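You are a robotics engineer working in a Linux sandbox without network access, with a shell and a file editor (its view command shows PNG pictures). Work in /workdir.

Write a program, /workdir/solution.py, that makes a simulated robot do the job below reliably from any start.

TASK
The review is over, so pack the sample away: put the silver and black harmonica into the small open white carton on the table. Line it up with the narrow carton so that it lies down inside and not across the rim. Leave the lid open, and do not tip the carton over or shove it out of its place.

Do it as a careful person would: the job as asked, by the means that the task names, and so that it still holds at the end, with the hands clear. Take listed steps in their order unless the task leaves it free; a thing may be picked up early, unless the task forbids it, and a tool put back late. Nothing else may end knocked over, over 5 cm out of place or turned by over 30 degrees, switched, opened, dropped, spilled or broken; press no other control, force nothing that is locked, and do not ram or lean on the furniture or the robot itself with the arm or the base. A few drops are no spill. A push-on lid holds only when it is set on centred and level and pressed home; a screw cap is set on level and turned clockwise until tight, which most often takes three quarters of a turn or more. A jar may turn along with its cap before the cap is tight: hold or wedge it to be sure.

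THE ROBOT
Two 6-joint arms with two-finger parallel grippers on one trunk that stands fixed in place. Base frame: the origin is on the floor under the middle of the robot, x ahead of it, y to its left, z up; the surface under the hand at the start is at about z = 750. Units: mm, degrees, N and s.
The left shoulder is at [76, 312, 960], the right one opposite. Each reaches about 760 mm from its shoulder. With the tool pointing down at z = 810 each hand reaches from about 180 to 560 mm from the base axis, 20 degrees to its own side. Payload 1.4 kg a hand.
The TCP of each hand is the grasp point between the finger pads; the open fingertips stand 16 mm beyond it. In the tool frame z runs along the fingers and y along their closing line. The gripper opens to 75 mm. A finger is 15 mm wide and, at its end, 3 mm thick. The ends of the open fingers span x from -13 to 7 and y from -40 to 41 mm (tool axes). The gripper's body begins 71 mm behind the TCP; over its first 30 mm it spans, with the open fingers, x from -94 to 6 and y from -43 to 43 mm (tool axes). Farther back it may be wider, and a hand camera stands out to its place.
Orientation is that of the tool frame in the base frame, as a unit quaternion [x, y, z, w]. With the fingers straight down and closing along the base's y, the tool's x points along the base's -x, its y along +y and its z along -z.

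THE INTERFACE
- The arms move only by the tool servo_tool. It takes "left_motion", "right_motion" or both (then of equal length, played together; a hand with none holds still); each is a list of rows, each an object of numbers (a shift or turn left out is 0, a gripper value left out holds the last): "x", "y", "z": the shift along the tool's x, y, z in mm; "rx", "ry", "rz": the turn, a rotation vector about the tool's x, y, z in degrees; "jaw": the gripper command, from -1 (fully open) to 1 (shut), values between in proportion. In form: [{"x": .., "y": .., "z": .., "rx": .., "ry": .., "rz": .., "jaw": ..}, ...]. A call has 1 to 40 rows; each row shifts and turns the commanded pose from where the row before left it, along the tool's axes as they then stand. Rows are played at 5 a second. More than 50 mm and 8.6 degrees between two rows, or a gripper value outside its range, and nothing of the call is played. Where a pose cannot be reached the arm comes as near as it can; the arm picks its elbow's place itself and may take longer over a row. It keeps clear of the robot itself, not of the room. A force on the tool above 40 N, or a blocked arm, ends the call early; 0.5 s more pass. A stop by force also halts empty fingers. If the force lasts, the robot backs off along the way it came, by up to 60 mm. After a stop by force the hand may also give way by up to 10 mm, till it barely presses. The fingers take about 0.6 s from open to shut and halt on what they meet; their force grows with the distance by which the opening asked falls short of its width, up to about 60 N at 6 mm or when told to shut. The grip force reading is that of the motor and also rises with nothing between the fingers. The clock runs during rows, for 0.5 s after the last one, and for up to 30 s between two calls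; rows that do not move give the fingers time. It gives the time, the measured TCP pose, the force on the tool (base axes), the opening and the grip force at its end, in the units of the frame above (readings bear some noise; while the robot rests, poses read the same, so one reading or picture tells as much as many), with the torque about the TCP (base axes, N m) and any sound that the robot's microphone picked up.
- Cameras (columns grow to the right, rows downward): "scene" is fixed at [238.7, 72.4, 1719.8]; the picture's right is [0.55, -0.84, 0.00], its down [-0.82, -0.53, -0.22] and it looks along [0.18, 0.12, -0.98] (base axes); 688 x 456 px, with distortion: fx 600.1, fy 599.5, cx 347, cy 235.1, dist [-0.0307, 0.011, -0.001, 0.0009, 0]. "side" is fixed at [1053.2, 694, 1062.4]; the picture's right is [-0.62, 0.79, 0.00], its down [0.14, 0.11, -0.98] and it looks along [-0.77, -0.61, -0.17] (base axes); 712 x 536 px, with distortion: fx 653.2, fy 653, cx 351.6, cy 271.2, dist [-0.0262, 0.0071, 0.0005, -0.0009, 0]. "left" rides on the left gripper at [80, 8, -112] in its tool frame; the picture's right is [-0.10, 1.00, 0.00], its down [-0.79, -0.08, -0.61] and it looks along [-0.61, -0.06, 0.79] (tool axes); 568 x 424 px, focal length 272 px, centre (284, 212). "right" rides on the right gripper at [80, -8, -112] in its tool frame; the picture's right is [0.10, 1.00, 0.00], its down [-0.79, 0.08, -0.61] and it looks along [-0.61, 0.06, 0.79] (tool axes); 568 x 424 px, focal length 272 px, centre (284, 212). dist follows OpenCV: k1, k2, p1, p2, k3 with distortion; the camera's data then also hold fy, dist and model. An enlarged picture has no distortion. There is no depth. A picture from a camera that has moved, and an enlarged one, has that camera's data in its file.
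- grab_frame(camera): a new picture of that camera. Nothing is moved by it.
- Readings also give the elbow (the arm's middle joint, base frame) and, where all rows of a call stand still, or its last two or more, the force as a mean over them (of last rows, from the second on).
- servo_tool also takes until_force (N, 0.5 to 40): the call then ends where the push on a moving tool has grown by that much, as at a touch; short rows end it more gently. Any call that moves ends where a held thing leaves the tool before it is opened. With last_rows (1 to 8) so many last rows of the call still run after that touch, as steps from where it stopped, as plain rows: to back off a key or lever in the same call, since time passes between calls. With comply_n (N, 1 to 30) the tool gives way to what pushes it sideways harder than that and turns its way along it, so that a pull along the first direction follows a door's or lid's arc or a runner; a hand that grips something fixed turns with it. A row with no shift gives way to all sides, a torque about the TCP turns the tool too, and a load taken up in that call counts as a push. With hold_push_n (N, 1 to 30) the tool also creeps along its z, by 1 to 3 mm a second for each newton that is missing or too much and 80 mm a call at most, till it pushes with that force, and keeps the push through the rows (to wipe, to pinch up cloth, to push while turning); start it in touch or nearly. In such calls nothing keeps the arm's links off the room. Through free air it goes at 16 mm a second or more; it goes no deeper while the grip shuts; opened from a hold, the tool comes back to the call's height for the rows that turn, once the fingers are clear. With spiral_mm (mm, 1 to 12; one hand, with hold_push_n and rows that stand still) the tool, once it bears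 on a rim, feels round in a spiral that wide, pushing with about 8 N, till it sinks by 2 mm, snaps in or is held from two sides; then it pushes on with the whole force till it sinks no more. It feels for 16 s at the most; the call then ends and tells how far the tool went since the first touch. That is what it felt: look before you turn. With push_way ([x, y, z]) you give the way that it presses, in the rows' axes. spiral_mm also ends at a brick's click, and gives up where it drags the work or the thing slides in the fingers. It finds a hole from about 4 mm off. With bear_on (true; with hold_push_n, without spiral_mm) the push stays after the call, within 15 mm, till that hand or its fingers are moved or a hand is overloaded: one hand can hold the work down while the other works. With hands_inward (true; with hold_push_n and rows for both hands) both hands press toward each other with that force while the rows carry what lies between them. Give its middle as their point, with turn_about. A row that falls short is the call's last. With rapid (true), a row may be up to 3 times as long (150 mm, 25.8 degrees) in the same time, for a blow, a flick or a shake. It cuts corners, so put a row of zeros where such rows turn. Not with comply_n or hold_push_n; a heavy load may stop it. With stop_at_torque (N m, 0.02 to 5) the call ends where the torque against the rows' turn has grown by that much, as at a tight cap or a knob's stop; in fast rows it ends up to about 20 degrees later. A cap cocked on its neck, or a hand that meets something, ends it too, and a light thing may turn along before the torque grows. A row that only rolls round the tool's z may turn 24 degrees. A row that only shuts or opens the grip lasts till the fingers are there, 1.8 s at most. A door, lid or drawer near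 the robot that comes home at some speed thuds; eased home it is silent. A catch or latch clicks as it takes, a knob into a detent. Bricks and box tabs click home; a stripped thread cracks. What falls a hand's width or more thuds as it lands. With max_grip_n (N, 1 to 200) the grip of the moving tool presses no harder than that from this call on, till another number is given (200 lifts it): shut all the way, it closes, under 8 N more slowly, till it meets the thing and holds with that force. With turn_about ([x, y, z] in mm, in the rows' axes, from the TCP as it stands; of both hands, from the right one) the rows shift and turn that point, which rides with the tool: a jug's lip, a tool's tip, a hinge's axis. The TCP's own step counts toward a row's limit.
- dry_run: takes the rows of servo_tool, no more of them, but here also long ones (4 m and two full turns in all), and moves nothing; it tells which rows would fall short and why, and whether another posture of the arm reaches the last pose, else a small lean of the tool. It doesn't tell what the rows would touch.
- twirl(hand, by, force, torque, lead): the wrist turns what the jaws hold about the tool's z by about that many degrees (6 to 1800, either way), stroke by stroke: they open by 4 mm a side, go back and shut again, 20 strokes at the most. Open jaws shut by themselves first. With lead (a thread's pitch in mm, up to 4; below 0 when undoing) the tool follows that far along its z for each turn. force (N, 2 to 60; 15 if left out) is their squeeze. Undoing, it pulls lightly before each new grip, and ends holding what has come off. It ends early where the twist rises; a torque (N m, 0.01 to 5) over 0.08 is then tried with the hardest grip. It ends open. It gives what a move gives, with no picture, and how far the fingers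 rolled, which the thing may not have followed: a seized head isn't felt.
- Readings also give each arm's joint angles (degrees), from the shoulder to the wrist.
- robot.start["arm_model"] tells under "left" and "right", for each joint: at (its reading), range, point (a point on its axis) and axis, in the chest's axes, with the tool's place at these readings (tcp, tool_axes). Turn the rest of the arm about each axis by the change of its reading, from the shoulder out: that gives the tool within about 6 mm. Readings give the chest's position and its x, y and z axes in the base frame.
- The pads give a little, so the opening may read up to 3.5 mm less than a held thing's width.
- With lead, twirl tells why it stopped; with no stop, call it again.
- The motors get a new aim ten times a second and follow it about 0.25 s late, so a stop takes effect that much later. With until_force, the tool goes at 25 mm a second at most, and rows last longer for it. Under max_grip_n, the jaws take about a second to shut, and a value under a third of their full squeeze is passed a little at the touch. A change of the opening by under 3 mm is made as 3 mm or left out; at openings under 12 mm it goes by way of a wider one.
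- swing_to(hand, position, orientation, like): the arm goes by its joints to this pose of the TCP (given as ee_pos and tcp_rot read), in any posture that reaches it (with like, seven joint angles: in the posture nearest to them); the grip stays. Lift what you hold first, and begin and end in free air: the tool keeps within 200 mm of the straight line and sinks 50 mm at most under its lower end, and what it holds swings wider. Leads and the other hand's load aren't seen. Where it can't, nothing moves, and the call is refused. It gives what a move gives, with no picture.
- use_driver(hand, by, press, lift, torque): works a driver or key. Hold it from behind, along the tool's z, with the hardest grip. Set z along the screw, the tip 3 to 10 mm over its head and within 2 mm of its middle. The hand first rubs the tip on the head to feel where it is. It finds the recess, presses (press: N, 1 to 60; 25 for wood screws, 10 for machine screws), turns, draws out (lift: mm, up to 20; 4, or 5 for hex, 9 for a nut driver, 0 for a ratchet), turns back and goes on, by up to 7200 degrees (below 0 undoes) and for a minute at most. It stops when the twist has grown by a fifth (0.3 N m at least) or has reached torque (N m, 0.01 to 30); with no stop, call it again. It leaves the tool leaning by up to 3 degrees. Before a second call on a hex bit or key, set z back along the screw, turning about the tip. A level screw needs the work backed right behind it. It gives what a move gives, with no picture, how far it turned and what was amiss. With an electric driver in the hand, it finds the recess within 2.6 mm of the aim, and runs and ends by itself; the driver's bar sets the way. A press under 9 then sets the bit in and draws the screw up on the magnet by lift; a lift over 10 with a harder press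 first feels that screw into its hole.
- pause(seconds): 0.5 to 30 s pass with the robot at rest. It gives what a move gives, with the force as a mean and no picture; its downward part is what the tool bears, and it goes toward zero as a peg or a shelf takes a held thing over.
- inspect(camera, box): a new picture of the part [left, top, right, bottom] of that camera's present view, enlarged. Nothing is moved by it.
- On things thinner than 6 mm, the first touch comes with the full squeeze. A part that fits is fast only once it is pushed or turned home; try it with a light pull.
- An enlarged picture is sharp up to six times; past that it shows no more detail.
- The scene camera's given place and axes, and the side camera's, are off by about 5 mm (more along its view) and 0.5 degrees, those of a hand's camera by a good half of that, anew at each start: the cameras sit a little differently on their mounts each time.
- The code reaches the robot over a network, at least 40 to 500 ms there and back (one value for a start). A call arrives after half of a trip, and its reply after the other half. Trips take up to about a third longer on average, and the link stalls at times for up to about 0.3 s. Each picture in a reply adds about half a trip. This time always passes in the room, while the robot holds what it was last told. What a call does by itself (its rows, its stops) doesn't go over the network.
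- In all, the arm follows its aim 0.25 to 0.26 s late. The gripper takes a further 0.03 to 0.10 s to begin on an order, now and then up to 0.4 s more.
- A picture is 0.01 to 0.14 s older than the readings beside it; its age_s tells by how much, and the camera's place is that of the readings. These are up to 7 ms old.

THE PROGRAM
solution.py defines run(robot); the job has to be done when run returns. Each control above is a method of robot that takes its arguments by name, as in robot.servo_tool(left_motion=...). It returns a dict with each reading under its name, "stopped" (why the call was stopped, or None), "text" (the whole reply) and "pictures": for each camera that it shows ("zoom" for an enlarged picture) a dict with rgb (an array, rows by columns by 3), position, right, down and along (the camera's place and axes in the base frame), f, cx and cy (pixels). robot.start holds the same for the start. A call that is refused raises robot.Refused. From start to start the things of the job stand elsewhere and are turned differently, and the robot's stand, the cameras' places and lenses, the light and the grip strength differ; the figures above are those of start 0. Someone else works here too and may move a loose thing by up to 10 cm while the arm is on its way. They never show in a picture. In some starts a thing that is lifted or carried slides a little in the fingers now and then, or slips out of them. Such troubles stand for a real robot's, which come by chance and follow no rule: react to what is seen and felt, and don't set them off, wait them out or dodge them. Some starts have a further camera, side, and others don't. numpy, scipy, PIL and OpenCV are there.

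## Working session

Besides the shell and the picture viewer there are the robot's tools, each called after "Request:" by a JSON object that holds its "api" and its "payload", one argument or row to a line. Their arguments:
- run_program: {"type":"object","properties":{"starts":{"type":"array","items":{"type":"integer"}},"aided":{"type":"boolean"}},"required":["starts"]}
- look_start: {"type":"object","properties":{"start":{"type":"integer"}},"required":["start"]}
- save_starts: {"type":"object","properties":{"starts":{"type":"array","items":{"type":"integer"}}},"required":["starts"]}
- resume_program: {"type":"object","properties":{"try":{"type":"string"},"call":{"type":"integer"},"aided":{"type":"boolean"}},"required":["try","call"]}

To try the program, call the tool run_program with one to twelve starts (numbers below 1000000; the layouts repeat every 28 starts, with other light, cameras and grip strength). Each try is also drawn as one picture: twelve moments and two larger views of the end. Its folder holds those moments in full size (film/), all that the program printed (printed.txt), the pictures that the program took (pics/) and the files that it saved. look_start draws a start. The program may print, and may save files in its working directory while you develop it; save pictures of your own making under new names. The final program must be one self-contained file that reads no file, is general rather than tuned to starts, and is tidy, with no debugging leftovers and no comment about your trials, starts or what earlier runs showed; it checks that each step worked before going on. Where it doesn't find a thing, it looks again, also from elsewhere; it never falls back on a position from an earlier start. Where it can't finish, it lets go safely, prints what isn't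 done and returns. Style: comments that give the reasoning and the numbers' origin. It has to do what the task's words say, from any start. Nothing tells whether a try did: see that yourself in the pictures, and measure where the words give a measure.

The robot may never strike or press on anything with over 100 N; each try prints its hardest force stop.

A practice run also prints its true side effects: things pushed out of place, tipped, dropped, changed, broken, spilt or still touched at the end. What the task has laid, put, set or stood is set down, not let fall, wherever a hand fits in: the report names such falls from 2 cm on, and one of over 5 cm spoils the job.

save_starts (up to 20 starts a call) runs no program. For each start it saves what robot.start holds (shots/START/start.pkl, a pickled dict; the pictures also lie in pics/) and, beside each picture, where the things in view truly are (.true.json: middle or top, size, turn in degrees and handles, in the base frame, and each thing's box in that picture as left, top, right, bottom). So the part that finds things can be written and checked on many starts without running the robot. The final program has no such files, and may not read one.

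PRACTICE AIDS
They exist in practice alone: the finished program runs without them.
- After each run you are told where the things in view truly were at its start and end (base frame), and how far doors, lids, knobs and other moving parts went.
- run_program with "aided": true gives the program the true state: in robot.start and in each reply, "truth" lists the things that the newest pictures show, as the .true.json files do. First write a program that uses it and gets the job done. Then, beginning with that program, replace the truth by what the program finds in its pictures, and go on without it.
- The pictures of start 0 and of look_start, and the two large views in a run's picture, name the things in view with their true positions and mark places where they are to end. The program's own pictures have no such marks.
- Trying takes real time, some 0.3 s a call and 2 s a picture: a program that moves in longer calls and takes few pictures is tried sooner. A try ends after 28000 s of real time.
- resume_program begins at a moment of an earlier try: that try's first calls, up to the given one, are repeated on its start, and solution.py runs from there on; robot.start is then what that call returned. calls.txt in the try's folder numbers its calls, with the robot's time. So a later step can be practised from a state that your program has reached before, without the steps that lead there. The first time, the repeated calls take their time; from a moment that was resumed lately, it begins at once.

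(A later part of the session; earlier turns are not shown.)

```bash
cd /workdir; ls; ls src runs; cat src/a_base.py src/b_vision.py
```

```text
err.py
explore.py
explore2.py
kin.py
mont.py
pics
plotq.py
runs
shape.py
shape2.py
shots
solution.py
src
start0
t_col.py
t_hand.py
t_scene.py
t_tips.py
tab.py
tips.py
vis.py
runs:
003_start0
004_start0
004_start1
005_start2
005_start3

src:
a_base.py
b_vision.py
c_arm.py
"""Pack the harmonica into the open carton.

The scene camera finds both things roughly. A planner then picks the arm and the
lean of the hand that reach both. Near each thing, its outline is fitted to the
hand camera's picture, which gives its pose relative to the fingers whatever the
error of the arm's readings. The harmonica is carried low, lowered between the
walls, and let go with a small opening. A last look from above decides whether
the job is done; if it is not, the job begins anew from what is seen.

Poses are 4 x 4 matrices in the base frame as the arm reads it; mm and degrees.
"""
import itertools

import cv2
import numpy as np
from scipy.spatial import ConvexHull
from scipy.spatial.transform import Rotation

X, Y, Z = np.eye(3)

TABLE_Z = 751.0  # the stated 750 plus the cloth; the hand camera refines it

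# The things, as measured in enlarged pictures.
HARMONICA = np.array([102.0, 27.5, 21.0])  # length, width, height
CARTON = np.array([140.0, 50.0, 28.5])     # outside length, width, height
WALL = 1.5
FLOOR = 5.0       # top of the padding in the carton
LID, FLAP = 50.0, 12.0

# The hand, in the tool frame. The fingers are wedges that end in a blunt point.
FULL_GAP = 75.0
TIP = np.array([2.0, 0.0, 16.0])  # midway between the fingertips


class Setback(Exception):
    """A step did not work out; the job goes on from a new look at the table."""


# ---------------------------------------------------------------- geometry

def turn(axis, degrees):
    """Pose (or array of poses) that turns about an axis through the origin."""
    degrees = np.asarray(degrees, float)
    vectors = np.radians(degrees).reshape(-1, 1) * axis
    pose = np.tile(np.eye(4), degrees.shape + (1, 1))
    pose[..., :3, :3] = Rotation.from_rotvec(vectors).as_matrix().reshape(degrees.shape + (3, 3))
    return pose


def shift(vector):
    """Pose (or array of poses) that only shifts."""
    vector = np.asarray(vector, float)
    pose = np.tile(np.eye(4), vector.shape[:-1] + (1, 1))
    pose[..., :3, 3] = vector
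    return pose


def apply(pose, points):
    return points @ np.swapaxes(pose[..., :3, :3], -1, -2) + pose[..., None, :3, 3]


def nudged(pose, steps):
    """The pose after steps of (shift, rotation vector) along its own axes."""
    steps = np.asarray(steps, float)
    change = shift(steps[..., :3])
    change[..., :3, :3] = Rotation.from_rotvec(steps[..., 3:], degrees=True).as_matrix()
    return pose @ change


def step_between(start, end):
    """The inverse of nudged: the step that leads from one pose to the other."""
    change = np.linalg.inv(start) @ end
    return np.r_[change[:3, 3], Rotation.from_matrix(change[:3, :3]).as_rotvec(degrees=True)]


def on_table(x, y, yaw, height=0.0):
    return shift([x, y, TABLE_Z + height]) @ turn(Z, yaw)


def yaw_of(pose):
    return np.degrees(np.arctan2(pose[1, 0], pose[0, 0]))


def mirrored(*corners):
    """The corners with all their mirror images in the three axis planes."""
    signs = np.array(list(itertools.product((-1, 1), repeat=3)))
    return np.concatenate([signs * corner for corner in corners]).astype(float)


# ------------------------------------------------------------------ shapes

def along_edges(edges, spacing=3.0):
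    """Points along 3D edges, each with the piece of edge that it stands for."""
    points, pieces = [], []
    for a, b in edges:
        count = max(1, round(np.linalg.norm(b - a) / spacing))
        points.append(a + np.outer((np.arange(count) + 0.5) / count, b - a))
        pieces.append(np.tile((b - a) / count, (count, 1)))
    return np.concatenate(points), np.concatenate(pieces)


class HarmonicaShape:
    """Hull of the comb and the two domed covers; origin in the middle, x along it."""

    corners = mirrored((51, 10.8, 4), (50, 11.6, 4), (49, 10.8, 7.4),
                       (38, 12.6, 8.0), (38, 11.5, 9.7), (38, 7, 10.5))
    hull = ConvexHull(corners)

    def outline(self, eye):
        # Only the silhouette is used: the covers mirror, so inner edges wander.
        facing = self.hull.equations @ np.r_[eye, 1] > 0
        edges = [np.delete(self.hull.simplices[face], k)
                 for face in np.flatnonzero(facing)
                 for k, other in enumerate(self.hull.neighbors[face]) if not facing[other]]
        return along_edges(self.corners[np.array(edges)], spacing=2.5)


class CartonShape:
    """Walls, lid and tuck flap; origin under the middle, x along it, hinge at -y."""

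    def __init__(self, lid_angle):
        self.lid_angle = lid_angle
        length, width, height = CARTON
        cos, sin = np.cos(np.radians(lid_angle)), np.sin(np.radians(lid_angle))
        corner = np.array([-length / 2, -width / 2, 0])
        hinge = corner + height * Z
        lid, flap = LID * np.array([0, cos, sin]), FLAP * np.array([0, sin, -cos])
        self.lid_line = np.array([hinge, hinge + lid, hinge + lid + flap])[:, 1:]
        # Each panel is a corner and its two sides. The flap is 3 mm shorter at each end.
        self.panels = np.array([
            (corner, length * X, height * Z), (corner + width * Y, length * X, height * Z),
            (corner, width * Y, height * Z), (corner + length * X, width * Y, height * Z),
            (hinge, length * X, lid), (hinge + lid + 3 * X, (length - 6) * X, flap)])
        edges = []
        for o, u, v in self.panels[:4]:
            edges += [(o, o + u), (o + v, o + u + v)]
        for o, u, v in self.panels[[0, 1, 4]]:
            edges += [(o, o + v), (o + u, o + u + v)]
        edges += [(o + v, o + u + v) for o, u, v in self.panels[4:]]
        self.points, self.pieces = along_edges(edges, spacing=4.0)
        self.corners = np.concatenate([(o, o + u, o + v, o + u + v) for o, u, v in self.panels])

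    def outline(self, eye):
        """The edge points that no panel hides from the eye."""
        rays = eye - self.points
        rays /= np.linalg.norm(rays, axis=1, keepdims=True)
        seen = np.ones(len(rays), bool)
        for o, u, v in self.panels:
            normal = np.cross(u, v)
            distance = (o - self.points) @ normal / (rays @ normal + 1e-9)
            hit = self.points + distance[:, None] * rays - o
            a, b = hit @ u / (u @ u), hit @ v / (v @ v)
            seen &= ~((distance > 0.5) & (abs(a - 0.5) < 0.5) & (abs(b - 0.5) < 0.5))
        # The inner foot of a wall lies under the padding.
        low = self.points[:, 2] < FLOOR
        inward = np.all(abs(self.points[:, :2] + rays[:, :2]) <= CARTON[:2] / 2, axis=1)
        seen &= ~(low & inward)
        return self.points[seen], self.pieces[seen]


HARMONICA_SHAPE = HarmonicaShape()


# ---------------------------------------------------------------- pictures

def sample(image, pixels):
    pixels = np.asarray(pixels, np.float32)
    flat = pixels.reshape(len(pixels), -1, 2)
    values = cv2.remap(image, flat[..., 0], flat[..., 1], cv2.INTER_LINEAR,
                       borderMode=cv2.BORDER_REPLICATE)
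    return values.reshape(pixels.shape[:-1] + image.shape[2:])


class Picture:
    """A picture without distortion, with its camera."""

    def __init__(self, data):
        self.eye = np.array(data["position"], float)
        self.axes = np.array([data["right"], data["down"], data["along"]], float)
        self.focal, self.centre = data["f"], np.array([data["cx"], data["cy"]])
        self.size = np.array(data["rgb"].shape[1::-1])
        self.hidden = np.zeros(data["rgb"].shape[:2], np.uint8)
        # Logarithms make shade and exposure a matter of the first channel alone:
        # brightness, then green against magenta, then red against blue.
        r, g, b = np.moveaxis(np.log(data["rgb"].astype(np.float32) + 10), 2, 0)
        colour = np.dstack([(r + g + b) / 3, g - (r + b) / 2, (r - b) / 2])
        self.colour = cv2.GaussianBlur(colour, (0, 0), 0.9)

    def project(self, points):
        local = (points - self.eye) @ self.axes.T
        return self.centre + self.focal * local[..., :2] / np.maximum(local[..., 2:], 5.0)

    def shows(self, pixels):
        inside = np.all((pixels > 3) & (pixels < self.size - 4), axis=-1)
        return inside & (sample(self.hidden, pixels) == 0)

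    def hide(self, corners, margin):
        """Leave a convex body, widened by a margin in pixels, out of all fits."""
        hull = cv2.convexHull(self.project(corners).round().astype(np.int32))
        cv2.fillConvexPoly(self.hidden, hull, 255)
        cv2.polylines(self.hidden, [hull], True, 255, 2 * margin + 1)

    def plain_contrast(self):
        """Colour with brightness played down, so that shadows make weak edges."""
        return self.colour * np.float32([0.35, 1.2, 0.8])

    def silhouette_contrast(self, pose):
        """A picture of only 'table or not', for the harmonica expected at this pose."""
        angles, radii = np.meshgrid(np.radians(np.arange(0, 360, 4)), np.arange(30, 95, 5))
        ring = np.stack([radii * np.cos(angles), radii * np.sin(angles), 0 * radii], -1)
        pixels = self.project(pose[:3, 3] - HARMONICA[2] / 2 * Z + ring.reshape(-1, 3))
        pixels = pixels[self.shows(pixels)]
        if len(pixels) < 50:
            return self.plain_contrast()
        around = sample(self.colour, pixels)
        light, green, _ = np.moveaxis(self.colour, 2, 0)
        usual = np.median(around, axis=0)
        table = (((self.colour - usual) / [0.7, 0.06, 0.09]) ** 2).sum(axis=2) < 1
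        # The cloth stays green in deep shade, also where its lit parts are burnt out.
        greenest = np.percentile(around[:, 1], 90)
        table |= (green > max(greenest - 0.075, 0.045)) & (light > usual[0] - 1.15)
        # The covers mirror the cloth in streaks up to 3 mm wide and have white
        # highlights: close the streaks and fill what is enclosed.
        width = 2 * round(2.0 * self.focal / np.linalg.norm(pose[:3, 3] - self.eye)) + 1
        thing = cv2.morphologyEx((~table).astype(np.uint8), cv2.MORPH_CLOSE,
                                 cv2.getStructuringElement(cv2.MORPH_ELLIPSE, (width, width)))
        for hole in cv2.findContours(1 - thing, cv2.RETR_LIST, cv2.CHAIN_APPROX_SIMPLE)[0]:
            if cv2.contourArea(hole) < 60 * width ** 2:
                cv2.fillPoly(thing, [hole], 1)
        return 0.15 * cv2.GaussianBlur(thing.astype(np.float32), (0, 0), 1.2)[..., None]


# --------------------------------------------------------- fitting a shape

class Fitter:
    """Lays a shape's edges on the edges of a picture."""

    CLEAR_EDGE = 0.025  # contrast per pixel of a plain edge; grain gives about 0.004
    DIRECTIONS = 12

    def __init__(self, picture, contrast):
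        self.picture = picture
        self.dx = cv2.Sobel(contrast, cv2.CV_32F, 1, 0, scale=1 / 8).reshape(contrast.shape)
        self.dy = cv2.Sobel(contrast, cv2.CV_32F, 0, 1, scale=1 / 8).reshape(contrast.shape)
        self.rng = np.random.default_rng(0)

    def strength(self, dx, dy, nx, ny):
        """How much more the picture changes across an edge than along it."""
        across = np.sqrt(((dx * nx + dy * ny) ** 2).sum(axis=-1))
        along = np.sqrt(((dx * ny - dy * nx) ** 2).sum(axis=-1))
        return np.maximum(across - along, 0) / self.CLEAR_EDGE

    def edges(self, shape, pose):
        """Visible edge points: in the shape, in the picture, their normals and lengths."""
        points, pieces = shape.outline(np.linalg.solve(pose, np.r_[self.picture.eye, 1])[:3])
        pixels = self.picture.project(apply(pose, points))
        runs = self.picture.project(apply(pose, points + pieces)) - pixels
        lengths = np.linalg.norm(runs, axis=1) + 1e-6
        normals = runs[:, ::-1] * [1, -1] / lengths[:, None]
        seen = self.picture.shows(pixels)
        return points[seen], pixels[seen], normals[seen], np.minimum(lengths[seen], 8.0)

    def profiles(self, pixels, normals, offsets):
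        """Edge strength at offsets across each edge point."""
        lines = pixels[:, None] + offsets[:, None] * normals[:, None]
        nx, ny = normals.T[:, :, None, None]
        strength = self.strength(sample(self.dx, lines), sample(self.dy, lines), nx, ny)
        return strength * self.picture.shows(lines)

    def support(self, shape, pose):
        """The share of the shape's visible edges that the picture has, from 0 to 1."""
        _, pixels, normals, lengths = self.edges(shape, pose)
        if len(pixels) < 15:
            return 0.0
        found = self.profiles(pixels, normals, np.arange(-1.0, 1.5)).max(axis=1)
        return float(np.average(np.minimum(found, 1), weights=lengths))

    def refine(self, shape, pose, guess, spread):
        """Gauss-Newton steps to the nearest edges, held to the guess by its spread."""
        for reach in (8, 6, 5, 4, 3, 3, 2.5):
            points, pixels, normals, lengths = self.edges(shape, pose)
            if len(points) < 15:
                break
            offsets = np.arange(-reach, reach + 0.1, 0.5)
            profiles = self.profiles(pixels, normals, offsets)
            best = (np.sqrt(profiles) * np.exp(-0.5 * (offsets / reach) ** 2)).argmax(axis=1)
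            misses = offsets[best]
            # Errors of the shape are shared by neighbours: 30 px of edge count as one reading.
            trust = np.minimum(profiles[np.arange(len(best)), best], 1) * lengths / 30
            moved = self.picture.project(apply(nudged(pose, 0.1 * np.eye(6)), points))
            slopes = (((moved - pixels) * normals).sum(axis=-1) / 0.1).T
            astray = step_between(guess, pose)
            step = np.zeros(6)
            for _ in range(3):
                weights = trust / (1 + ((misses - slopes @ step) / (0.4 * reach)) ** 2) ** 2
                normal = (slopes.T * weights) @ slopes + np.diag(spread ** -2)
                step = np.linalg.solve(normal, (slopes.T * weights) @ misses - astray / spread ** 2)
            pose = nudged(pose, step)
        return pose

    def candidates(self, shape, guess, spread):
        """Distinct likely poses, from random poses narrowed down in three rounds."""
        points, pixels, normals, lengths = self.edges(shape, guess)
        if len(points) < 15:
            return []
        chosen = self.rng.choice(len(points), 90, p=lengths / lengths.sum())
        points, normals = points[chosen], normals[chosen]
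        angles = np.arange(self.DIRECTIONS) * np.pi / self.DIRECTIONS
        layers = abs(normals @ [np.cos(angles), np.sin(angles)]).argmax(axis=1)
        maps = [np.minimum(self.strength(self.dx, self.dy, np.float32(np.cos(a)), np.float32(np.sin(a))), 1)
                for a in angles]
        steps = self.rng.normal(size=(20000, 6)) * 1.2
        for slack, scatter in ((4, 0.3), (2, 0.12), (1, 0)):
            disc = cv2.getStructuringElement(cv2.MORPH_ELLIPSE, (2 * slack + 1,) * 2)
            wide = np.array([cv2.GaussianBlur(cv2.dilate(m, disc), (0, 0), slack) for m in maps])
            wide[:, self.picture.hidden > 0] = 0.3  # neither for nor against
            pixels = self.picture.project(apply(nudged(guess, steps * spread), points))
            column, row = np.moveaxis(np.clip(pixels, 0, self.picture.size - 1).astype(int), 2, 0)
            merit = wide[layers, row, column].mean(axis=1) - self.oddness(steps)
            order = np.argsort(-merit)[:200]
            steps, pixels = steps[order], pixels[order]
            if scatter:
                steps = np.repeat(steps, 40, axis=0) + self.rng.normal(size=(8000, 6)) * scatter
        kept = []
        for k in range(len(steps)):
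            if all(np.linalg.norm(pixels[k] - pixels[j], axis=1).mean() > 4 for j in kept):
                kept.append(k)
        return list(nudged(guess, steps[kept[:5]] * spread))

    @staticmethod
    def oddness(steps):
        """Price of straying from the guess; steps are in units of its spread."""
        return 0.004 * (steps ** 2).sum(axis=-1)

    def fit(self, shape, guess, spread):
        """Best pose near the guess, and its support.

        spread is the guess's uncertainty: mm along, then degrees about, the shape's axes.
        """
        spread = np.asarray(spread, float)
        poses = [self.refine(shape, pose, guess, spread)
                 for pose in [guess] + self.candidates(shape, guess, spread)]
        pose = max(poses, key=lambda p: self.support(shape, p) - self.oddness(step_between(guess, p) / spread))
        return pose, self.support(shape, pose)


# ------------------------------------------------------- the view from above

def patches(picture, size, height, brightness):
    """Places (x, y, yaw) where an uncoloured oblong lies on the coloured table, best first.

    Harmonica and carton are grey or white; the cloth is green (0.12 in the second
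    colour channel) and the wood red (0.35 in the third). brightness is the range of
    the oblong's log brightness against the cloth's.
    """
    light, green, red = np.moveaxis(picture.colour, 2, 0)
    cloth = (green > 0.05) & (light > np.median(light))
    cloth_light, cloth_green = (np.median(light[cloth]), np.median(green[cloth])) if cloth.any() else (5.2, 0.12)
    ground = np.clip(np.maximum((green - cloth_green + 0.085) / 0.05, (red - 0.15) / 0.08), 0, 1)
    layers = np.dstack([ground, light - cloth_light]).astype(np.float32)

    # For each yaw the picture is redrawn as a turned map of the plane at that height.
    cell, middle = 2.5, np.array([550.0, 0.0])
    grid = np.stack(np.meshgrid(*[np.arange(-240, 240)] * 2), -1) * cell
    long, wide = (np.asarray(size) / cell).round().astype(int)
    gap, strip = 3, 3
    found = []
    for yaw in range(0, 180, 6):
        places = middle + grid @ turn(Z, yaw)[:2, :2].T
        pixels = picture.project(np.dstack([places, np.full(grid.shape[:2], TABLE_Z + height)]))
        plan = sample(layers, pixels)
        inner = cv2.blur(plan, (long, wide))
        flank, end = cv2.blur(plan[..., 0], (long, strip)), cv2.blur(plan[..., 0], (strip, wide))
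        sides = [np.roll(flank, sign * (wide // 2 + gap), axis=0) for sign in (-1, 1)]
        sides += [np.roll(end, sign * (long // 2 + gap), axis=1) for sign in (-1, 1)]
        # One side may be lost, where the thing lies against another.
        merit = (1 - inner[..., 0]) ** 2 * np.mean(sides, axis=0) ** 2
        merit *= (inner[..., 1] > brightness[0]) & (inner[..., 1] < brightness[1])
        merit *= picture.shows(pixels) & (places[..., 0] > 250)
        peaks = (merit == cv2.dilate(merit, np.ones((15, 15)))) & (merit > 0.2)
        found += [(m, *place, yaw) for m, place in zip(merit[peaks], places[peaks])]
    kept = []
    for _, x, y, yaw in sorted(found, reverse=True):
        if all(np.hypot(x - other[0], y - other[1]) > 35 for other in kept):
            kept.append((x, y, yaw))
    return kept[:4]
```

```bash
cd /workdir; cat src/c_arm.py; cat vis.py mont.py
```

```text
# --------------------------------------------------------------- the hands

def finger_points(gap, sign):
    """Corners of one finger's wedge at four levels, in the tool frame."""
    levels = ((16, 1, 3), (-6, -12, 6), (-35, -28, 14), (-66, -46, 25))  # z, far x, thickness
    return np.array([(x, sign * (gap / 2 + y), z) for z, far, thick in levels
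                     for x in (far, 7) for y in (0, thick)], float)


BODY = np.array(list(itertools.product((-94, 6), (-46, 46), (-100, -66))), float)
CAMERA_BOX = np.array([80, 0, -112]) + mirrored((18, 24, 18))


def hand_points(gap):
    return np.concatenate([finger_points(gap, -1), finger_points(gap, 1), BODY, CAMERA_BOX])


# Links of both arms, from robot.start["arm_model"] turned back to zero.
SHOULDER_OUT, UPPER_ARM, WRIST_LINK = 20.0, 264.0, 74.0
FOREARM = np.array([-60.0, 0.0, 245.1])
WRIST_TO_TCP = np.array([44.0, 0.0, 166.3])
JOINT_LOW = np.array([-140, -88, 2, -88, -88, -118])
JOINT_HIGH = np.array([140, 118, 175, 88, 88, 118])


def pose_for(foot, joints):
    """Forward kinematics; foot is the first joint's axis at shoulder height."""
    pose = shift(foot)
    links = (SHOULDER_OUT * X, UPPER_ARM * Z, FOREARM, WRIST_LINK * Z, 0 * Z, WRIST_TO_TCP)
    for axis, angle, link in zip((Z, Y, Y, Y, X, Z), np.moveaxis(joints, -1, 0), links):
        pose = pose @ turn(axis, angle) @ shift(link)
    return pose


def joints_for(foot, poses):
    """Inverse kinematics: joint angles, and the mm of stretch that are left."""
    axes = poses[..., :3, :3]
    wrist = poses[..., :3, 3] - axes @ WRIST_TO_TCP - foot
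    swing = np.arctan2(wrist[..., 1], wrist[..., 0])
    axes = turn(Z, -np.degrees(swing))[..., :3, :3] @ axes
    dip = np.arctan2(axes[..., 0, 2], axes[..., 2, 2]) % (2 * np.pi)
    sideways = -np.arcsin(np.clip(axes[..., 1, 2], -1, 1))
    twist = np.arctan2(axes[..., 1, 0], axes[..., 1, 1])
    out = np.hypot(wrist[..., 0], wrist[..., 1]) - SHOULDER_OUT - WRIST_LINK * np.sin(dip)
    up = wrist[..., 2] - WRIST_LINK * np.cos(dip)
    span, forearm = np.hypot(out, up), np.linalg.norm(FOREARM)
    bend = np.arccos(np.clip((span ** 2 - UPPER_ARM ** 2 - forearm ** 2) / (2 * UPPER_ARM * forearm), -1, 1))
    shoulder = np.arctan2(out, up) - np.arctan2(forearm * np.sin(bend), UPPER_ARM + forearm * np.cos(bend))
    elbow = bend - np.arctan2(FOREARM[0], FOREARM[2])
    joints = np.stack([swing, shoulder, elbow, dip - shoulder - elbow, sideways, twist], -1)
    return np.degrees(joints), UPPER_ARM + forearm - span


class Arm:
    """One arm, with what has been learnt about its errors.

    Friction leaves each joint short of its command on the side it came from, so the
    command is set ahead by that much. The hand also points a few degrees off its
    reading; skew is that turn about the TCP, and all poses in and out allow for it.
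    """

    # Degrees by which the joints trail in slow moves; the shoulder's is 8 mm at the hand.
    FRICTION = np.array([0.18, 0.85, 0.35, 0.2, 0.4, 0.25])

    def __init__(self, robot, name):
        self.robot, self.name, self.reply = robot, name, robot.start
        points = np.array(robot.start["arm_model"][name]["point"])
        self.foot = np.array(robot.start["chest position"]) + [*points[0, :2], points[1, 2]]
        self.skew = np.eye(3)
        self.camera_error = None  # in the tool frame, once the fingertips have shown it
        self.command = self.reading
        self.lead = np.array([-self.FRICTION, self.FRICTION])  # for going down, and up, in angle
        self.way = np.zeros(6)                                 # from -1 to 1: how each joint last went

    @property
    def reading(self):
        pose = shift(self.reply[f"{self.name}_ee_pos"])
        pose[:3, :3] = Rotation.from_quat(self.reply[f"{self.name}_tcp_rot"]).as_matrix()
        return pose

    @property
    def pose(self):
        pose = self.reading
        pose[:3, :3] = self.skew @ pose[:3, :3]
        return pose

    @property
    def gap(self):
        return self.reply[f"{self.name}_finger_gap"]

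    def solve(self, poses):
        read = np.array(poses)
        read[..., :3, :3] = self.skew.T @ read[..., :3, :3]
        return joints_for(self.foot, read)

    def strain(self, poses):
        """Cost of being near full stretch or a joint's end; infinite beyond them."""
        joints, stretch = self.solve(poses)
        room = np.minimum(joints - JOINT_LOW, JOINT_HIGH - joints).min(axis=-1)
        cost = (np.maximum(25 - stretch, 0) / 8) ** 2 + (np.maximum(12 - room, 0) / 5) ** 2
        return np.where((stretch > 4) & (room > 2.5), cost, np.inf)

    def within_reach(self, pose):
        """The pose, drawn level toward the shoulder if the arm is too short for it."""
        for _ in range(4):
            wrist = apply(pose, -WRIST_TO_TCP[None])[0]
            inward = (self.foot - wrist) * [1, 1, 0]
            pose = shift(inward / np.linalg.norm(inward) * max(4 - self.solve(pose)[1], 0)) @ pose
        return pose

    def path(self, start, end, step):
        """Poses from start to end: the TCP goes straight, the hand turns as its joints allow."""
        ends = self.solve(np.array([start, end]))[0]
        count = int(np.ceil(max(np.linalg.norm(end[:3, 3] - start[:3, 3]) / step,
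                                abs(ends[1] - ends[0]).max() / 5.5, 1)))
        shares = np.arange(1, count + 1)[:, None] / count
        poses = pose_for(self.foot, ends[0] + shares * (ends[1] - ends[0]))
        poses[:, :3, :3] = self.skew @ poses[:, :3, :3]
        poses[:, :3, 3] = start[:3, 3] + shares * (end[:3, 3] - start[:3, 3])
        return np.array([self.within_reach(pose) for pose in poses])

    def play(self, rows, **options):
        for first in range(0, len(rows), 40):
            self.reply = self.robot.servo_tool(**{f"{self.name}_motion": rows[first:first + 40]}, **options)
            if self.reply["stopped"]:
                # The command then stays about where the hand is.
                self.command, self.way = self.reading, np.zeros(6)
                raise Setback(f"the {self.name} arm was stopped: {self.reply['stopped']}")

    def move(self, target, step=25.0, gap=None, touching=False):
        """Go to a pose in rows of step mm; touching says that something may hold it up."""
        joints = joints_for(self.foot, self.reading)[0]
        rows = []
        for aim in self.solve(self.path(self.pose, self.within_reach(target), step))[0]:
            self.way = np.clip(self.way + (aim - joints) / 0.08, -1, 1)
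            joints = aim
            lead = self.lead.mean(axis=0) + self.way * np.diff(self.lead, axis=0)[0] / 2
            command = pose_for(self.foot, joints + lead)
            rows += self.rows_to(command)
        rows.append({"x": 0.0})  # time to come to rest
        if gap is not None:
            rows[0]["jaw"] = 1 - 2 * gap / FULL_GAP
        self.play(rows)
        if not touching:
            self.learn_friction(joints)

    def rows_to(self, command):
        """Rows that bring the command to this pose, each within the limits for a row."""
        step = step_between(self.command, command)
        parts = int(max(np.linalg.norm(step[:3]) / 45, np.linalg.norm(step[3:]) / 8)) + 1
        rows = []
        for pose in nudged(self.command, np.outer(np.arange(1, parts + 1) / parts, step)):
            row = step_between(self.command, pose)
            rows.append(dict(zip(("x", "y", "z", "rx", "ry", "rz"), row.tolist())))
            self.command = pose
        return rows

    def learn_friction(self, aim):
        joints = joints_for(self.foot, self.reading)[0]
        shares = np.array([1 - self.way, 1 + self.way]) / 2
        self.lead += 0.6 * shares * np.clip(aim - joints, -0.8, 0.8)
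        usual = np.array([-self.FRICTION, self.FRICTION])
        self.lead = np.clip(self.lead, usual - 1.0, usual + 1.0)
        self.lead[1] = np.maximum(self.lead[1], self.lead[0])
        # A larger difference is no friction: the command is not where it was thought to be.
        trail = joints_for(self.foot, self.command)[0] - joints
        if np.any(abs(trail) > self.FRICTION + 2.0):
            self.command = pose_for(self.foot, joints + (shares * self.lead).sum(axis=0))

    def settle(self, target, step=12.0, tolerance=(4.0, 1.5, 3.0)):
        """Move, and correct twice at most; tolerance is along, across and up the fingers' plane."""
        target = self.within_reach(target)
        across = target[:3, 1] * [1, 1, 0] / np.hypot(*target[:2, 1])
        for _ in range(3):
            self.move(target, step)
            miss = np.array([np.cross(across, Z), across, Z]) @ (self.pose - target)[:3, 3]
            if np.all(abs(miss) < tolerance):
                return

    def set_gap(self, gap, **options):
        # The fingers may take 0.5 s to begin and 1 s to shut.
        self.play([{"jaw": 1 - 2 * gap / FULL_GAP}] * 4, **options)

    def park(self):
        """Rise, then draw back in front of the shoulder, out of the scene camera's view."""
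        target = shift(self.foot + [200, 0.07 * self.foot[1], 40]) @ turn(Y, 180)
        rise = TABLE_Z + 130 - self.pose[2, 3]
        if rise > 5:
            self.move(shift(rise * Z) @ self.pose)
        if np.linalg.norm(self.pose[:3, 3] - target[:3, 3]) > 25:
            self.move(target, step=35, gap=FULL_GAP)

    def look(self):
        """A picture from the hand's camera, placed by all that is known, with the hand masked."""
        picture = take_picture(self.robot, self.name)
        tcp = self.pose[:3, 3]
        picture.eye = tcp + self.skew @ (picture.eye - tcp)
        picture.axes = picture.axes @ self.skew.T
        if self.camera_error is None:
            self.camera_error = camera_error(picture, self.pose, self.gap)
        known = self.camera_error is not None
        if known:
            picture.eye += self.pose[:3, :3] @ self.camera_error
        for part in (finger_points(self.gap, -1), finger_points(self.gap, 1), BODY):
            picture.hide(apply(self.pose, part), 4 if known else 8)
        return picture

    def level(self, seen, yaw):
        """Learn the skew from a thing that truly lies level at this yaw; returns its pose."""
        level = turn(Z, yaw)
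        change = level[:3, :3] @ seen[:3, :3].T
        self.skew = change @ self.skew
        tcp = self.pose[:3, 3]
        level[:3, 3] = tcp + change @ (seen[:3, 3] - tcp)
        return level


def take_picture(robot, camera, around=None):
    """A camera's whole view, or the part round a place at 2.2 px a mm. Neither is distorted."""
    whole = Picture(robot.start["pictures"][camera]) if around is not None else None
    size = np.array(robot.start["pictures"][camera]["rgb"].shape[1::-1])
    box = [0, 0, *size]
    if around is not None:
        part = size * np.clip(whole.focal / np.linalg.norm(around - whole.eye) / 2.2, 1 / 6, 1)
        corner = np.clip(whole.project(around) - part / 2, 0, size - part)
        box = [*corner, *(corner + part)]
    return Picture(robot.inspect(camera=camera, box=[int(edge) for edge in box])["pictures"]["zoom"])


def camera_error(picture, tool, gap):
    """How far the hand's camera sits off its given place, told by the two fingertips.

    None unless both stand out clearly against what lies behind them.
    """
    tips = apply(tool, np.array([(5.5, sign * (gap / 2 + 1.6), 16) for sign in (-1, 1)]))
    expected = picture.project(tips)
    seen = []
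    for column, row in expected.round().astype(int):
        # The fingers point up in the picture; the error is 12 px at most.
        window = picture.colour[row - 16:row + 26, column - 18:column + 19, 0]
        dark, light = np.percentile(window[-8:], 15), np.percentile(window[:4], 10)
        if light - dark < 0.6:
            return None
        mask = (np.exp(window) < (np.exp(dark) + np.exp(light)) / 2).astype(np.uint8)
        labels = cv2.connectedComponents(mask)[1]
        finger = labels[-1, window[-1].argmin()]
        rows, columns = np.nonzero(labels == finger)
        top = rows <= rows.min() + 1
        if finger == 0 or rows.min() < 2 or np.ptp(columns[top]) > 9:
            return None
        seen.append((column - 18 + columns[top].mean(), row - 16 + rows.min() - 0.5))
    slopes = np.array([(picture.project(tips - axis) - expected).ravel() for axis in tool[:3, :3].T]).T
    misses = (np.array(seen) - expected).ravel()
    # The tips are found to 0.8 px, the mount is good to 3 mm.
    error = np.linalg.solve(slopes.T @ slopes + (0.8 / 3) ** 2 * np.eye(3), slopes.T @ misses)
    return error if abs(misses - slopes @ error).max() < 2 else None

import cv2,numpy as np
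def load(parts=('a_base','b_vision')):
    g={}; exec(''.join(open(f'/workdir/src/{p}.py').read() for p in parts),g); return g
def undist(c):
    K=np.array([[c['f'],0,c['cx']],[0,c.get('fy',c['f']),c['cy']],[0,0,1]]); K2=K.copy();K2[1,1]=c['f']
    d=dict(c); d['rgb']=cv2.undistort(c['rgb'],K,np.array(c['dist']),None,K2) if 'dist' in c else c['rgb']; return d
def draw(rgb,fit,items,s=2,crop=True,hid=True):
    im=cv2.resize(rgb[:,:,::-1].copy(),None,fx=s,fy=s,interpolation=cv2.INTER_CUBIC); allp=[]
    if hid:
        cs,_=cv2.findContours(cv2.resize(fit.picture.hidden,None,fx=s,fy=s,interpolation=cv2.INTER_NEAREST),cv2.RETR_LIST,cv2.CHAIN_APPROX_SIMPLE); cv2.drawContours(im,cs,-1,(255,128,0),1)
    for shape,pose,col in items:
        _,px,n,l=fit.edges(shape,pose); allp.append(px)
        for p in (px+0.5)*s-0.5: cv2.circle(im,(int(round(p[0]*4)),int(round(p[1]*4))),5,col,-1,cv2.LINE_AA,2)
    if crop and len(np.concatenate(allp)):
        p=np.concatenate(allp)*s; a=np.maximum(p.min(0)-30*s,0).astype(int); b=(p.max(0)+30*s).astype(int); im=im[a[1]:b[1],a[0]:b[0]]
    return im
import cv2,sys,numpy as np
def mont(fs,out,cols=4,w=480,h=330,labels=None):
    ims=[]
    for i,f in enumerate(fs):
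        im=cv2.imread(f) if isinstance(f,str) else f
        s=min(w/im.shape[1],h/im.shape[0]); im=cv2.resize(im,None,fx=s,fy=s,interpolation=cv2.INTER_AREA if s<1 else cv2.INTER_CUBIC)
        c=np.zeros((h,w,3),np.uint8); c[:min(h,im.shape[0]),:min(w,im.shape[1])]=im[:h,:w]
        cv2.putText(c,str(labels[i] if labels else i),(5,20),0,0.6,(0,255,255),2); ims.append(c)
    while len(ims)%cols: ims.append(np.zeros((h,w,3),np.uint8))
    cv2.imwrite(out,np.vstack([np.hstack(ims[i:i+cols]) for i in range(0,len(ims),cols)]))
```

```bash
cd /workdir; cat t_hand.py; echo ------; cat t_scene.py; echo -----; cat t_tips.py; echo ----; cat explore2.py; nproc; free -g
```

```text
import pickle,json,time,numpy as np
from vis import *
from mont import mont
globals().update(load())
np.set_printoptions(precision=1,suppress=True,linewidth=200)
FINGER=np.array([(x,t,z) for z,xs,th in((16,(1,7),3),(-8,(-13,7),9),(-71,(-48,7),26)) for x in xs for t in(0,th)],float)
BODY=np.array(list(itertools.product((-94,6),(-50,50),(-100,-66))),float)
ims=[];lab=[]
for run,dx in(('004_start0',0),('004_start1',50)):
    L=pickle.load(open(f'runs/{run}/log.pkl','rb'))
    for tag,cam,data,(p,R),gap,truth in L:
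        if cam!='left' or tag in('shut','near','over','over2'): continue
        tool=shift(p); tool[:3,:3]=R; pic=Picture(data); t=time.time()
        for sg in(-1,1): pic.hide(apply(tool,(FINGER+[0,gap/2,0])*[1,sg,1]),5)
        pic.hide(apply(tool,BODY),5); items=[]
        if tag in('h110','h60','h30','down'):
            G=on_table(600+dx,130,-90,10.5); F=Fitter(pic,pic.silhouette_contrast(G)); P,s=F.fit(HARMONICA_SHAPE,G,[12,12,8,4,4,4]); items=[(HARMONICA_SHAPE,P,(0,0,255))]
            held=np.linalg.inv(tool)@P
        elif tag=='lift':
            G=tool@held; G=G@shift([0,step_between(G,tool@shift(TIP))[1],0]); F=Fitter(pic,pic.silhouette_contrast(G)); P,s=F.fit(HARMONICA_SHAPE,G,[4,3,4,6,4,4]); items=[(HARMONICA_SHAPE,P,(0,0,255))]
            held=np.linalg.inv(tool)@P
        else:
            pic.hide(apply(tool@held,HARMONICA_SHAPE.corners),5)
            G=on_table(550+dx,-53,-26); C=CartonShape(140); F=Fitter(pic,pic.plain_contrast()); P,s=F.fit(C,G,[12,12,8,4,4,4]); items=[(C,P,(0,0,255))]
        print(run,tag,step_between(G,P),round(s,2),round(time.time()-t,1))
        m=pic.silhouette_contrast(G)[...,0]; rgb=data['rgb'].copy(); rgb[abs(m-0.075)<0.022]=(255,255,0); ims.append(draw(rgb,F,items,3)); lab.append(tag)
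mont(ims,'pics/m0.png',cols=5,w=390,h=430,labels=lab)
------
import pickle,json,time,numpy as np
from vis import *
globals().update(load())
for s in range(40):
    d=pickle.load(open(f'shots/{s}/start.pkl','rb')); T={t['name']:t for t in json.load(open(f'shots/{s}/pics/000_scene.true.json'))['things']}
    p=Picture(undist(d['pictures']['scene'])); t=time.time()
    h=patches(p,HARMONICA[:2],14,(-1.8,-0.15)); c=patches(p,(140,88),35,(-0.8,0.4))
    def rank(l,P,yaw):
        for i,(x,y,a) in enumerate(l):
            if np.hypot(x-P[0],y-P[1])<35: return i,int(x-P[0]),int(y-P[1]),int((a-yaw+90)%180-90)
    print(s,rank(h,T['harmonica']['centre'],-90),len(h),rank(c,np.array(T['carton']['centre'])+[-8,-17,0],-26),len(c),round(time.time()-t,1),end=' | ' if s%2==0 else '\n')
-----
import pickle,numpy as np
from vis import *
globals().update(load(('a_base','b_vision','c_arm')))
np.set_printoptions(precision=1,suppress=True,linewidth=200)
for h in('left','right'):
    E=[]
    for s in range(40):
        d=pickle.load(open(f'shots/{s}/start.pkl','rb')); T=shift(d[h+'_ee_pos']); T[:3,:3]=Rotation.from_quat(d[h+'_tcp_rot']).as_matrix()
        e=camera_error(Picture(d['pictures'][h]),T,d[h+'_finger_gap'])
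        if e is not None: E.append(e)
    print(h,len(E),np.mean(E,0),np.std(E,0))
for run in('004_start0','004_start1'):
    for tag,cam,data,(p,R),gap,truth in pickle.load(open(f'runs/{run}/log.pkl','rb')):
        if cam=='left' and gap>40:
            T=shift(p);T[:3,:3]=R; print(run,tag,camera_error(Picture(data),T,gap))
f=np.array([60,300,960.]); q=np.array([20,50,60,30,-20,40.]); print(joints_for(f,pose_for(f,q)))
----
import numpy as np, pickle, cv2
from scipy.spatial.transform import Rotation as Ro
def rot(ax,deg): return Ro.from_rotvec(np.array(ax,float)*np.radians(deg)).as_matrix()
X,Y,Z=np.eye(3)
def tool(yaw,pitch,roll): return rot([0,0,1],yaw)@rot([1,0,0],roll)@rot([0,1,0],-pitch)@np.diag([-1.,1,-1])
def ik(side,p,R):
    W=p-R@[44,0,166.3]-[60,300*side,960]
    q1=np.arctan2(W[1],W[0]); Rl=rot([0,0,1],-np.degrees(q1))@R
    z=Rl[:,2]; a=np.arctan2(z[0],z[2])%(2*np.pi); b=-np.arcsin(z[1])
    r=np.hypot(W[0],W[1])-20-74*np.sin(a); h=W[2]-74*np.cos(a)
    D=np.hypot(r,h)
    M=(rot([0,1,0],np.degrees(a))@rot([1,0,0],np.degrees(b))).T@Rl
    q6=np.degrees(np.arctan2(M[1,0],M[0,0]))
    c=np.clip((D*D-264**2-252.3**2)/(2*264*252.3),-1,1); e=np.arccos(c)
    q2=np.arctan2(r,h)-np.arctan2(252.3*np.sin(e),264+252.3*np.cos(e))
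    q3=np.degrees(e)+13.76
    return np.array([np.degrees(q1),np.degrees(q2),q3,np.degrees(a-q2)-q3,np.degrees(b),q6])
def fk(side,q):
    R=rot(Z,q[0]); p=np.array([60,300*side,960])+R@[20,0,0]
    R=R@rot(Y,q[1]); p=p+R@[0,0,264]; R=R@rot(Y,q[2]); p=p+R@[-60,0,245.06]; R=R@rot(Y,q[3]); p=p+R@[0,0,74]
    R=R@rot(X,q[4])@rot(Z,q[5]); return p+R@[44,0,166.3],R
LOG=[];Q=[]
class Arm:
    def __init__(s,robot,h):
        s.robot,s.h=robot,h; s.r=robot.start; s.p,s.R=s.pose(); s.side=1 if h=='left' else -1
    def pose(s): return np.array(s.r[s.h+'_ee_pos']),Ro.from_quat(s.r[s.h+'_tcp_rot']).as_matrix()
    def go(s,p,R,step=30,jaw=None,tag='',**kw):
        p=np.array(p,float)
        rv=Ro.from_matrix(s.R.T@R).as_rotvec(); n=int(max(1,np.ceil(np.linalg.norm(p-s.p)/step),np.ceil(np.degrees(np.linalg.norm(rv))/6)))
        rows=[];Rc=s.R
        for i in range(n):
            d=Rc.T@(p-s.p)/n; w=np.degrees(rv)/n
            rows.append(dict(x=d[0],y=d[1],z=d[2],rx=w[0],ry=w[1],rz=w[2])); Rc=Rc@Ro.from_rotvec(rv/n).as_matrix()
            if jaw is not None: rows[-1]['jaw']=jaw
        s.r=s.robot.servo_tool(**{s.h+'_motion':[{k:float(v) for k,v in r.items()} for r in rows]},**kw); s.p,s.R=p,R
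        Q.append((s.h,tag,ik(s.side,p,R),ik(s.side,*s.pose()),s.r[s.h+'_joint angles'],s.r[s.h+'_contact_force'],s.r['stopped'],s.r['text']))
    def snap(s,tag,cams=None):
        for c in cams or [s.h]:
            r=s.robot.grab_frame(camera=c); LOG.append((tag,c,r['pictures'][c],s.pose(),s.r[s.h+'_finger_gap'],r.get('truth')))
def run(robot):
    T={t['name']:t for t in robot.start['truth']}
    L,Rr=Arm(robot,'left'),Arm(robot,'right')
    Rr.go([260,-320,1000],tool(0,0,0),tag='park'); L.go([260,320,1000],tool(0,0,0),tag='park'); L.snap('parked',['scene'])
    H=np.array(T['harmonica']['centre']); C=np.array(T['carton']['centre'])
    rng=np.random.default_rng(1)
    for A,P,R in ((L,H+[-15,40,90],tool(-90,35,20)),(Rr,C+[-40,0,110],tool(-26,35,5))):
        A.go(P,R,tag='to'); q0=ik(A.side,P,R)
        A.snap('to')
        for k in range(10):
            A.go(*fk(A.side,q0+(-1)**k*np.array([2.5,-2.5,4,2,2,2])*rng.choice([1,1,1,-1],6)),step=rng.choice([5,10,30]),tag='big')
            if k in(3,6): A.snap('big')
        for sg in (1,-1):
            q=ik(A.side,A.p,A.R)
            for k in range(14):
                q=q+sg*np.array([.2,-.2,.3,.2,.2,.2]); A.go(*fk(A.side,q),tag='ramp')
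        A.go([260,320*A.side,1000],tool(0,0,0),tag='park')
    pickle.dump((LOG,Q),open('log.pkl','wb'))
2
               total        used        free      shared  buff/cache   available
Mem:               3           0           3           0           0           3
Swap:              0           0           0
```

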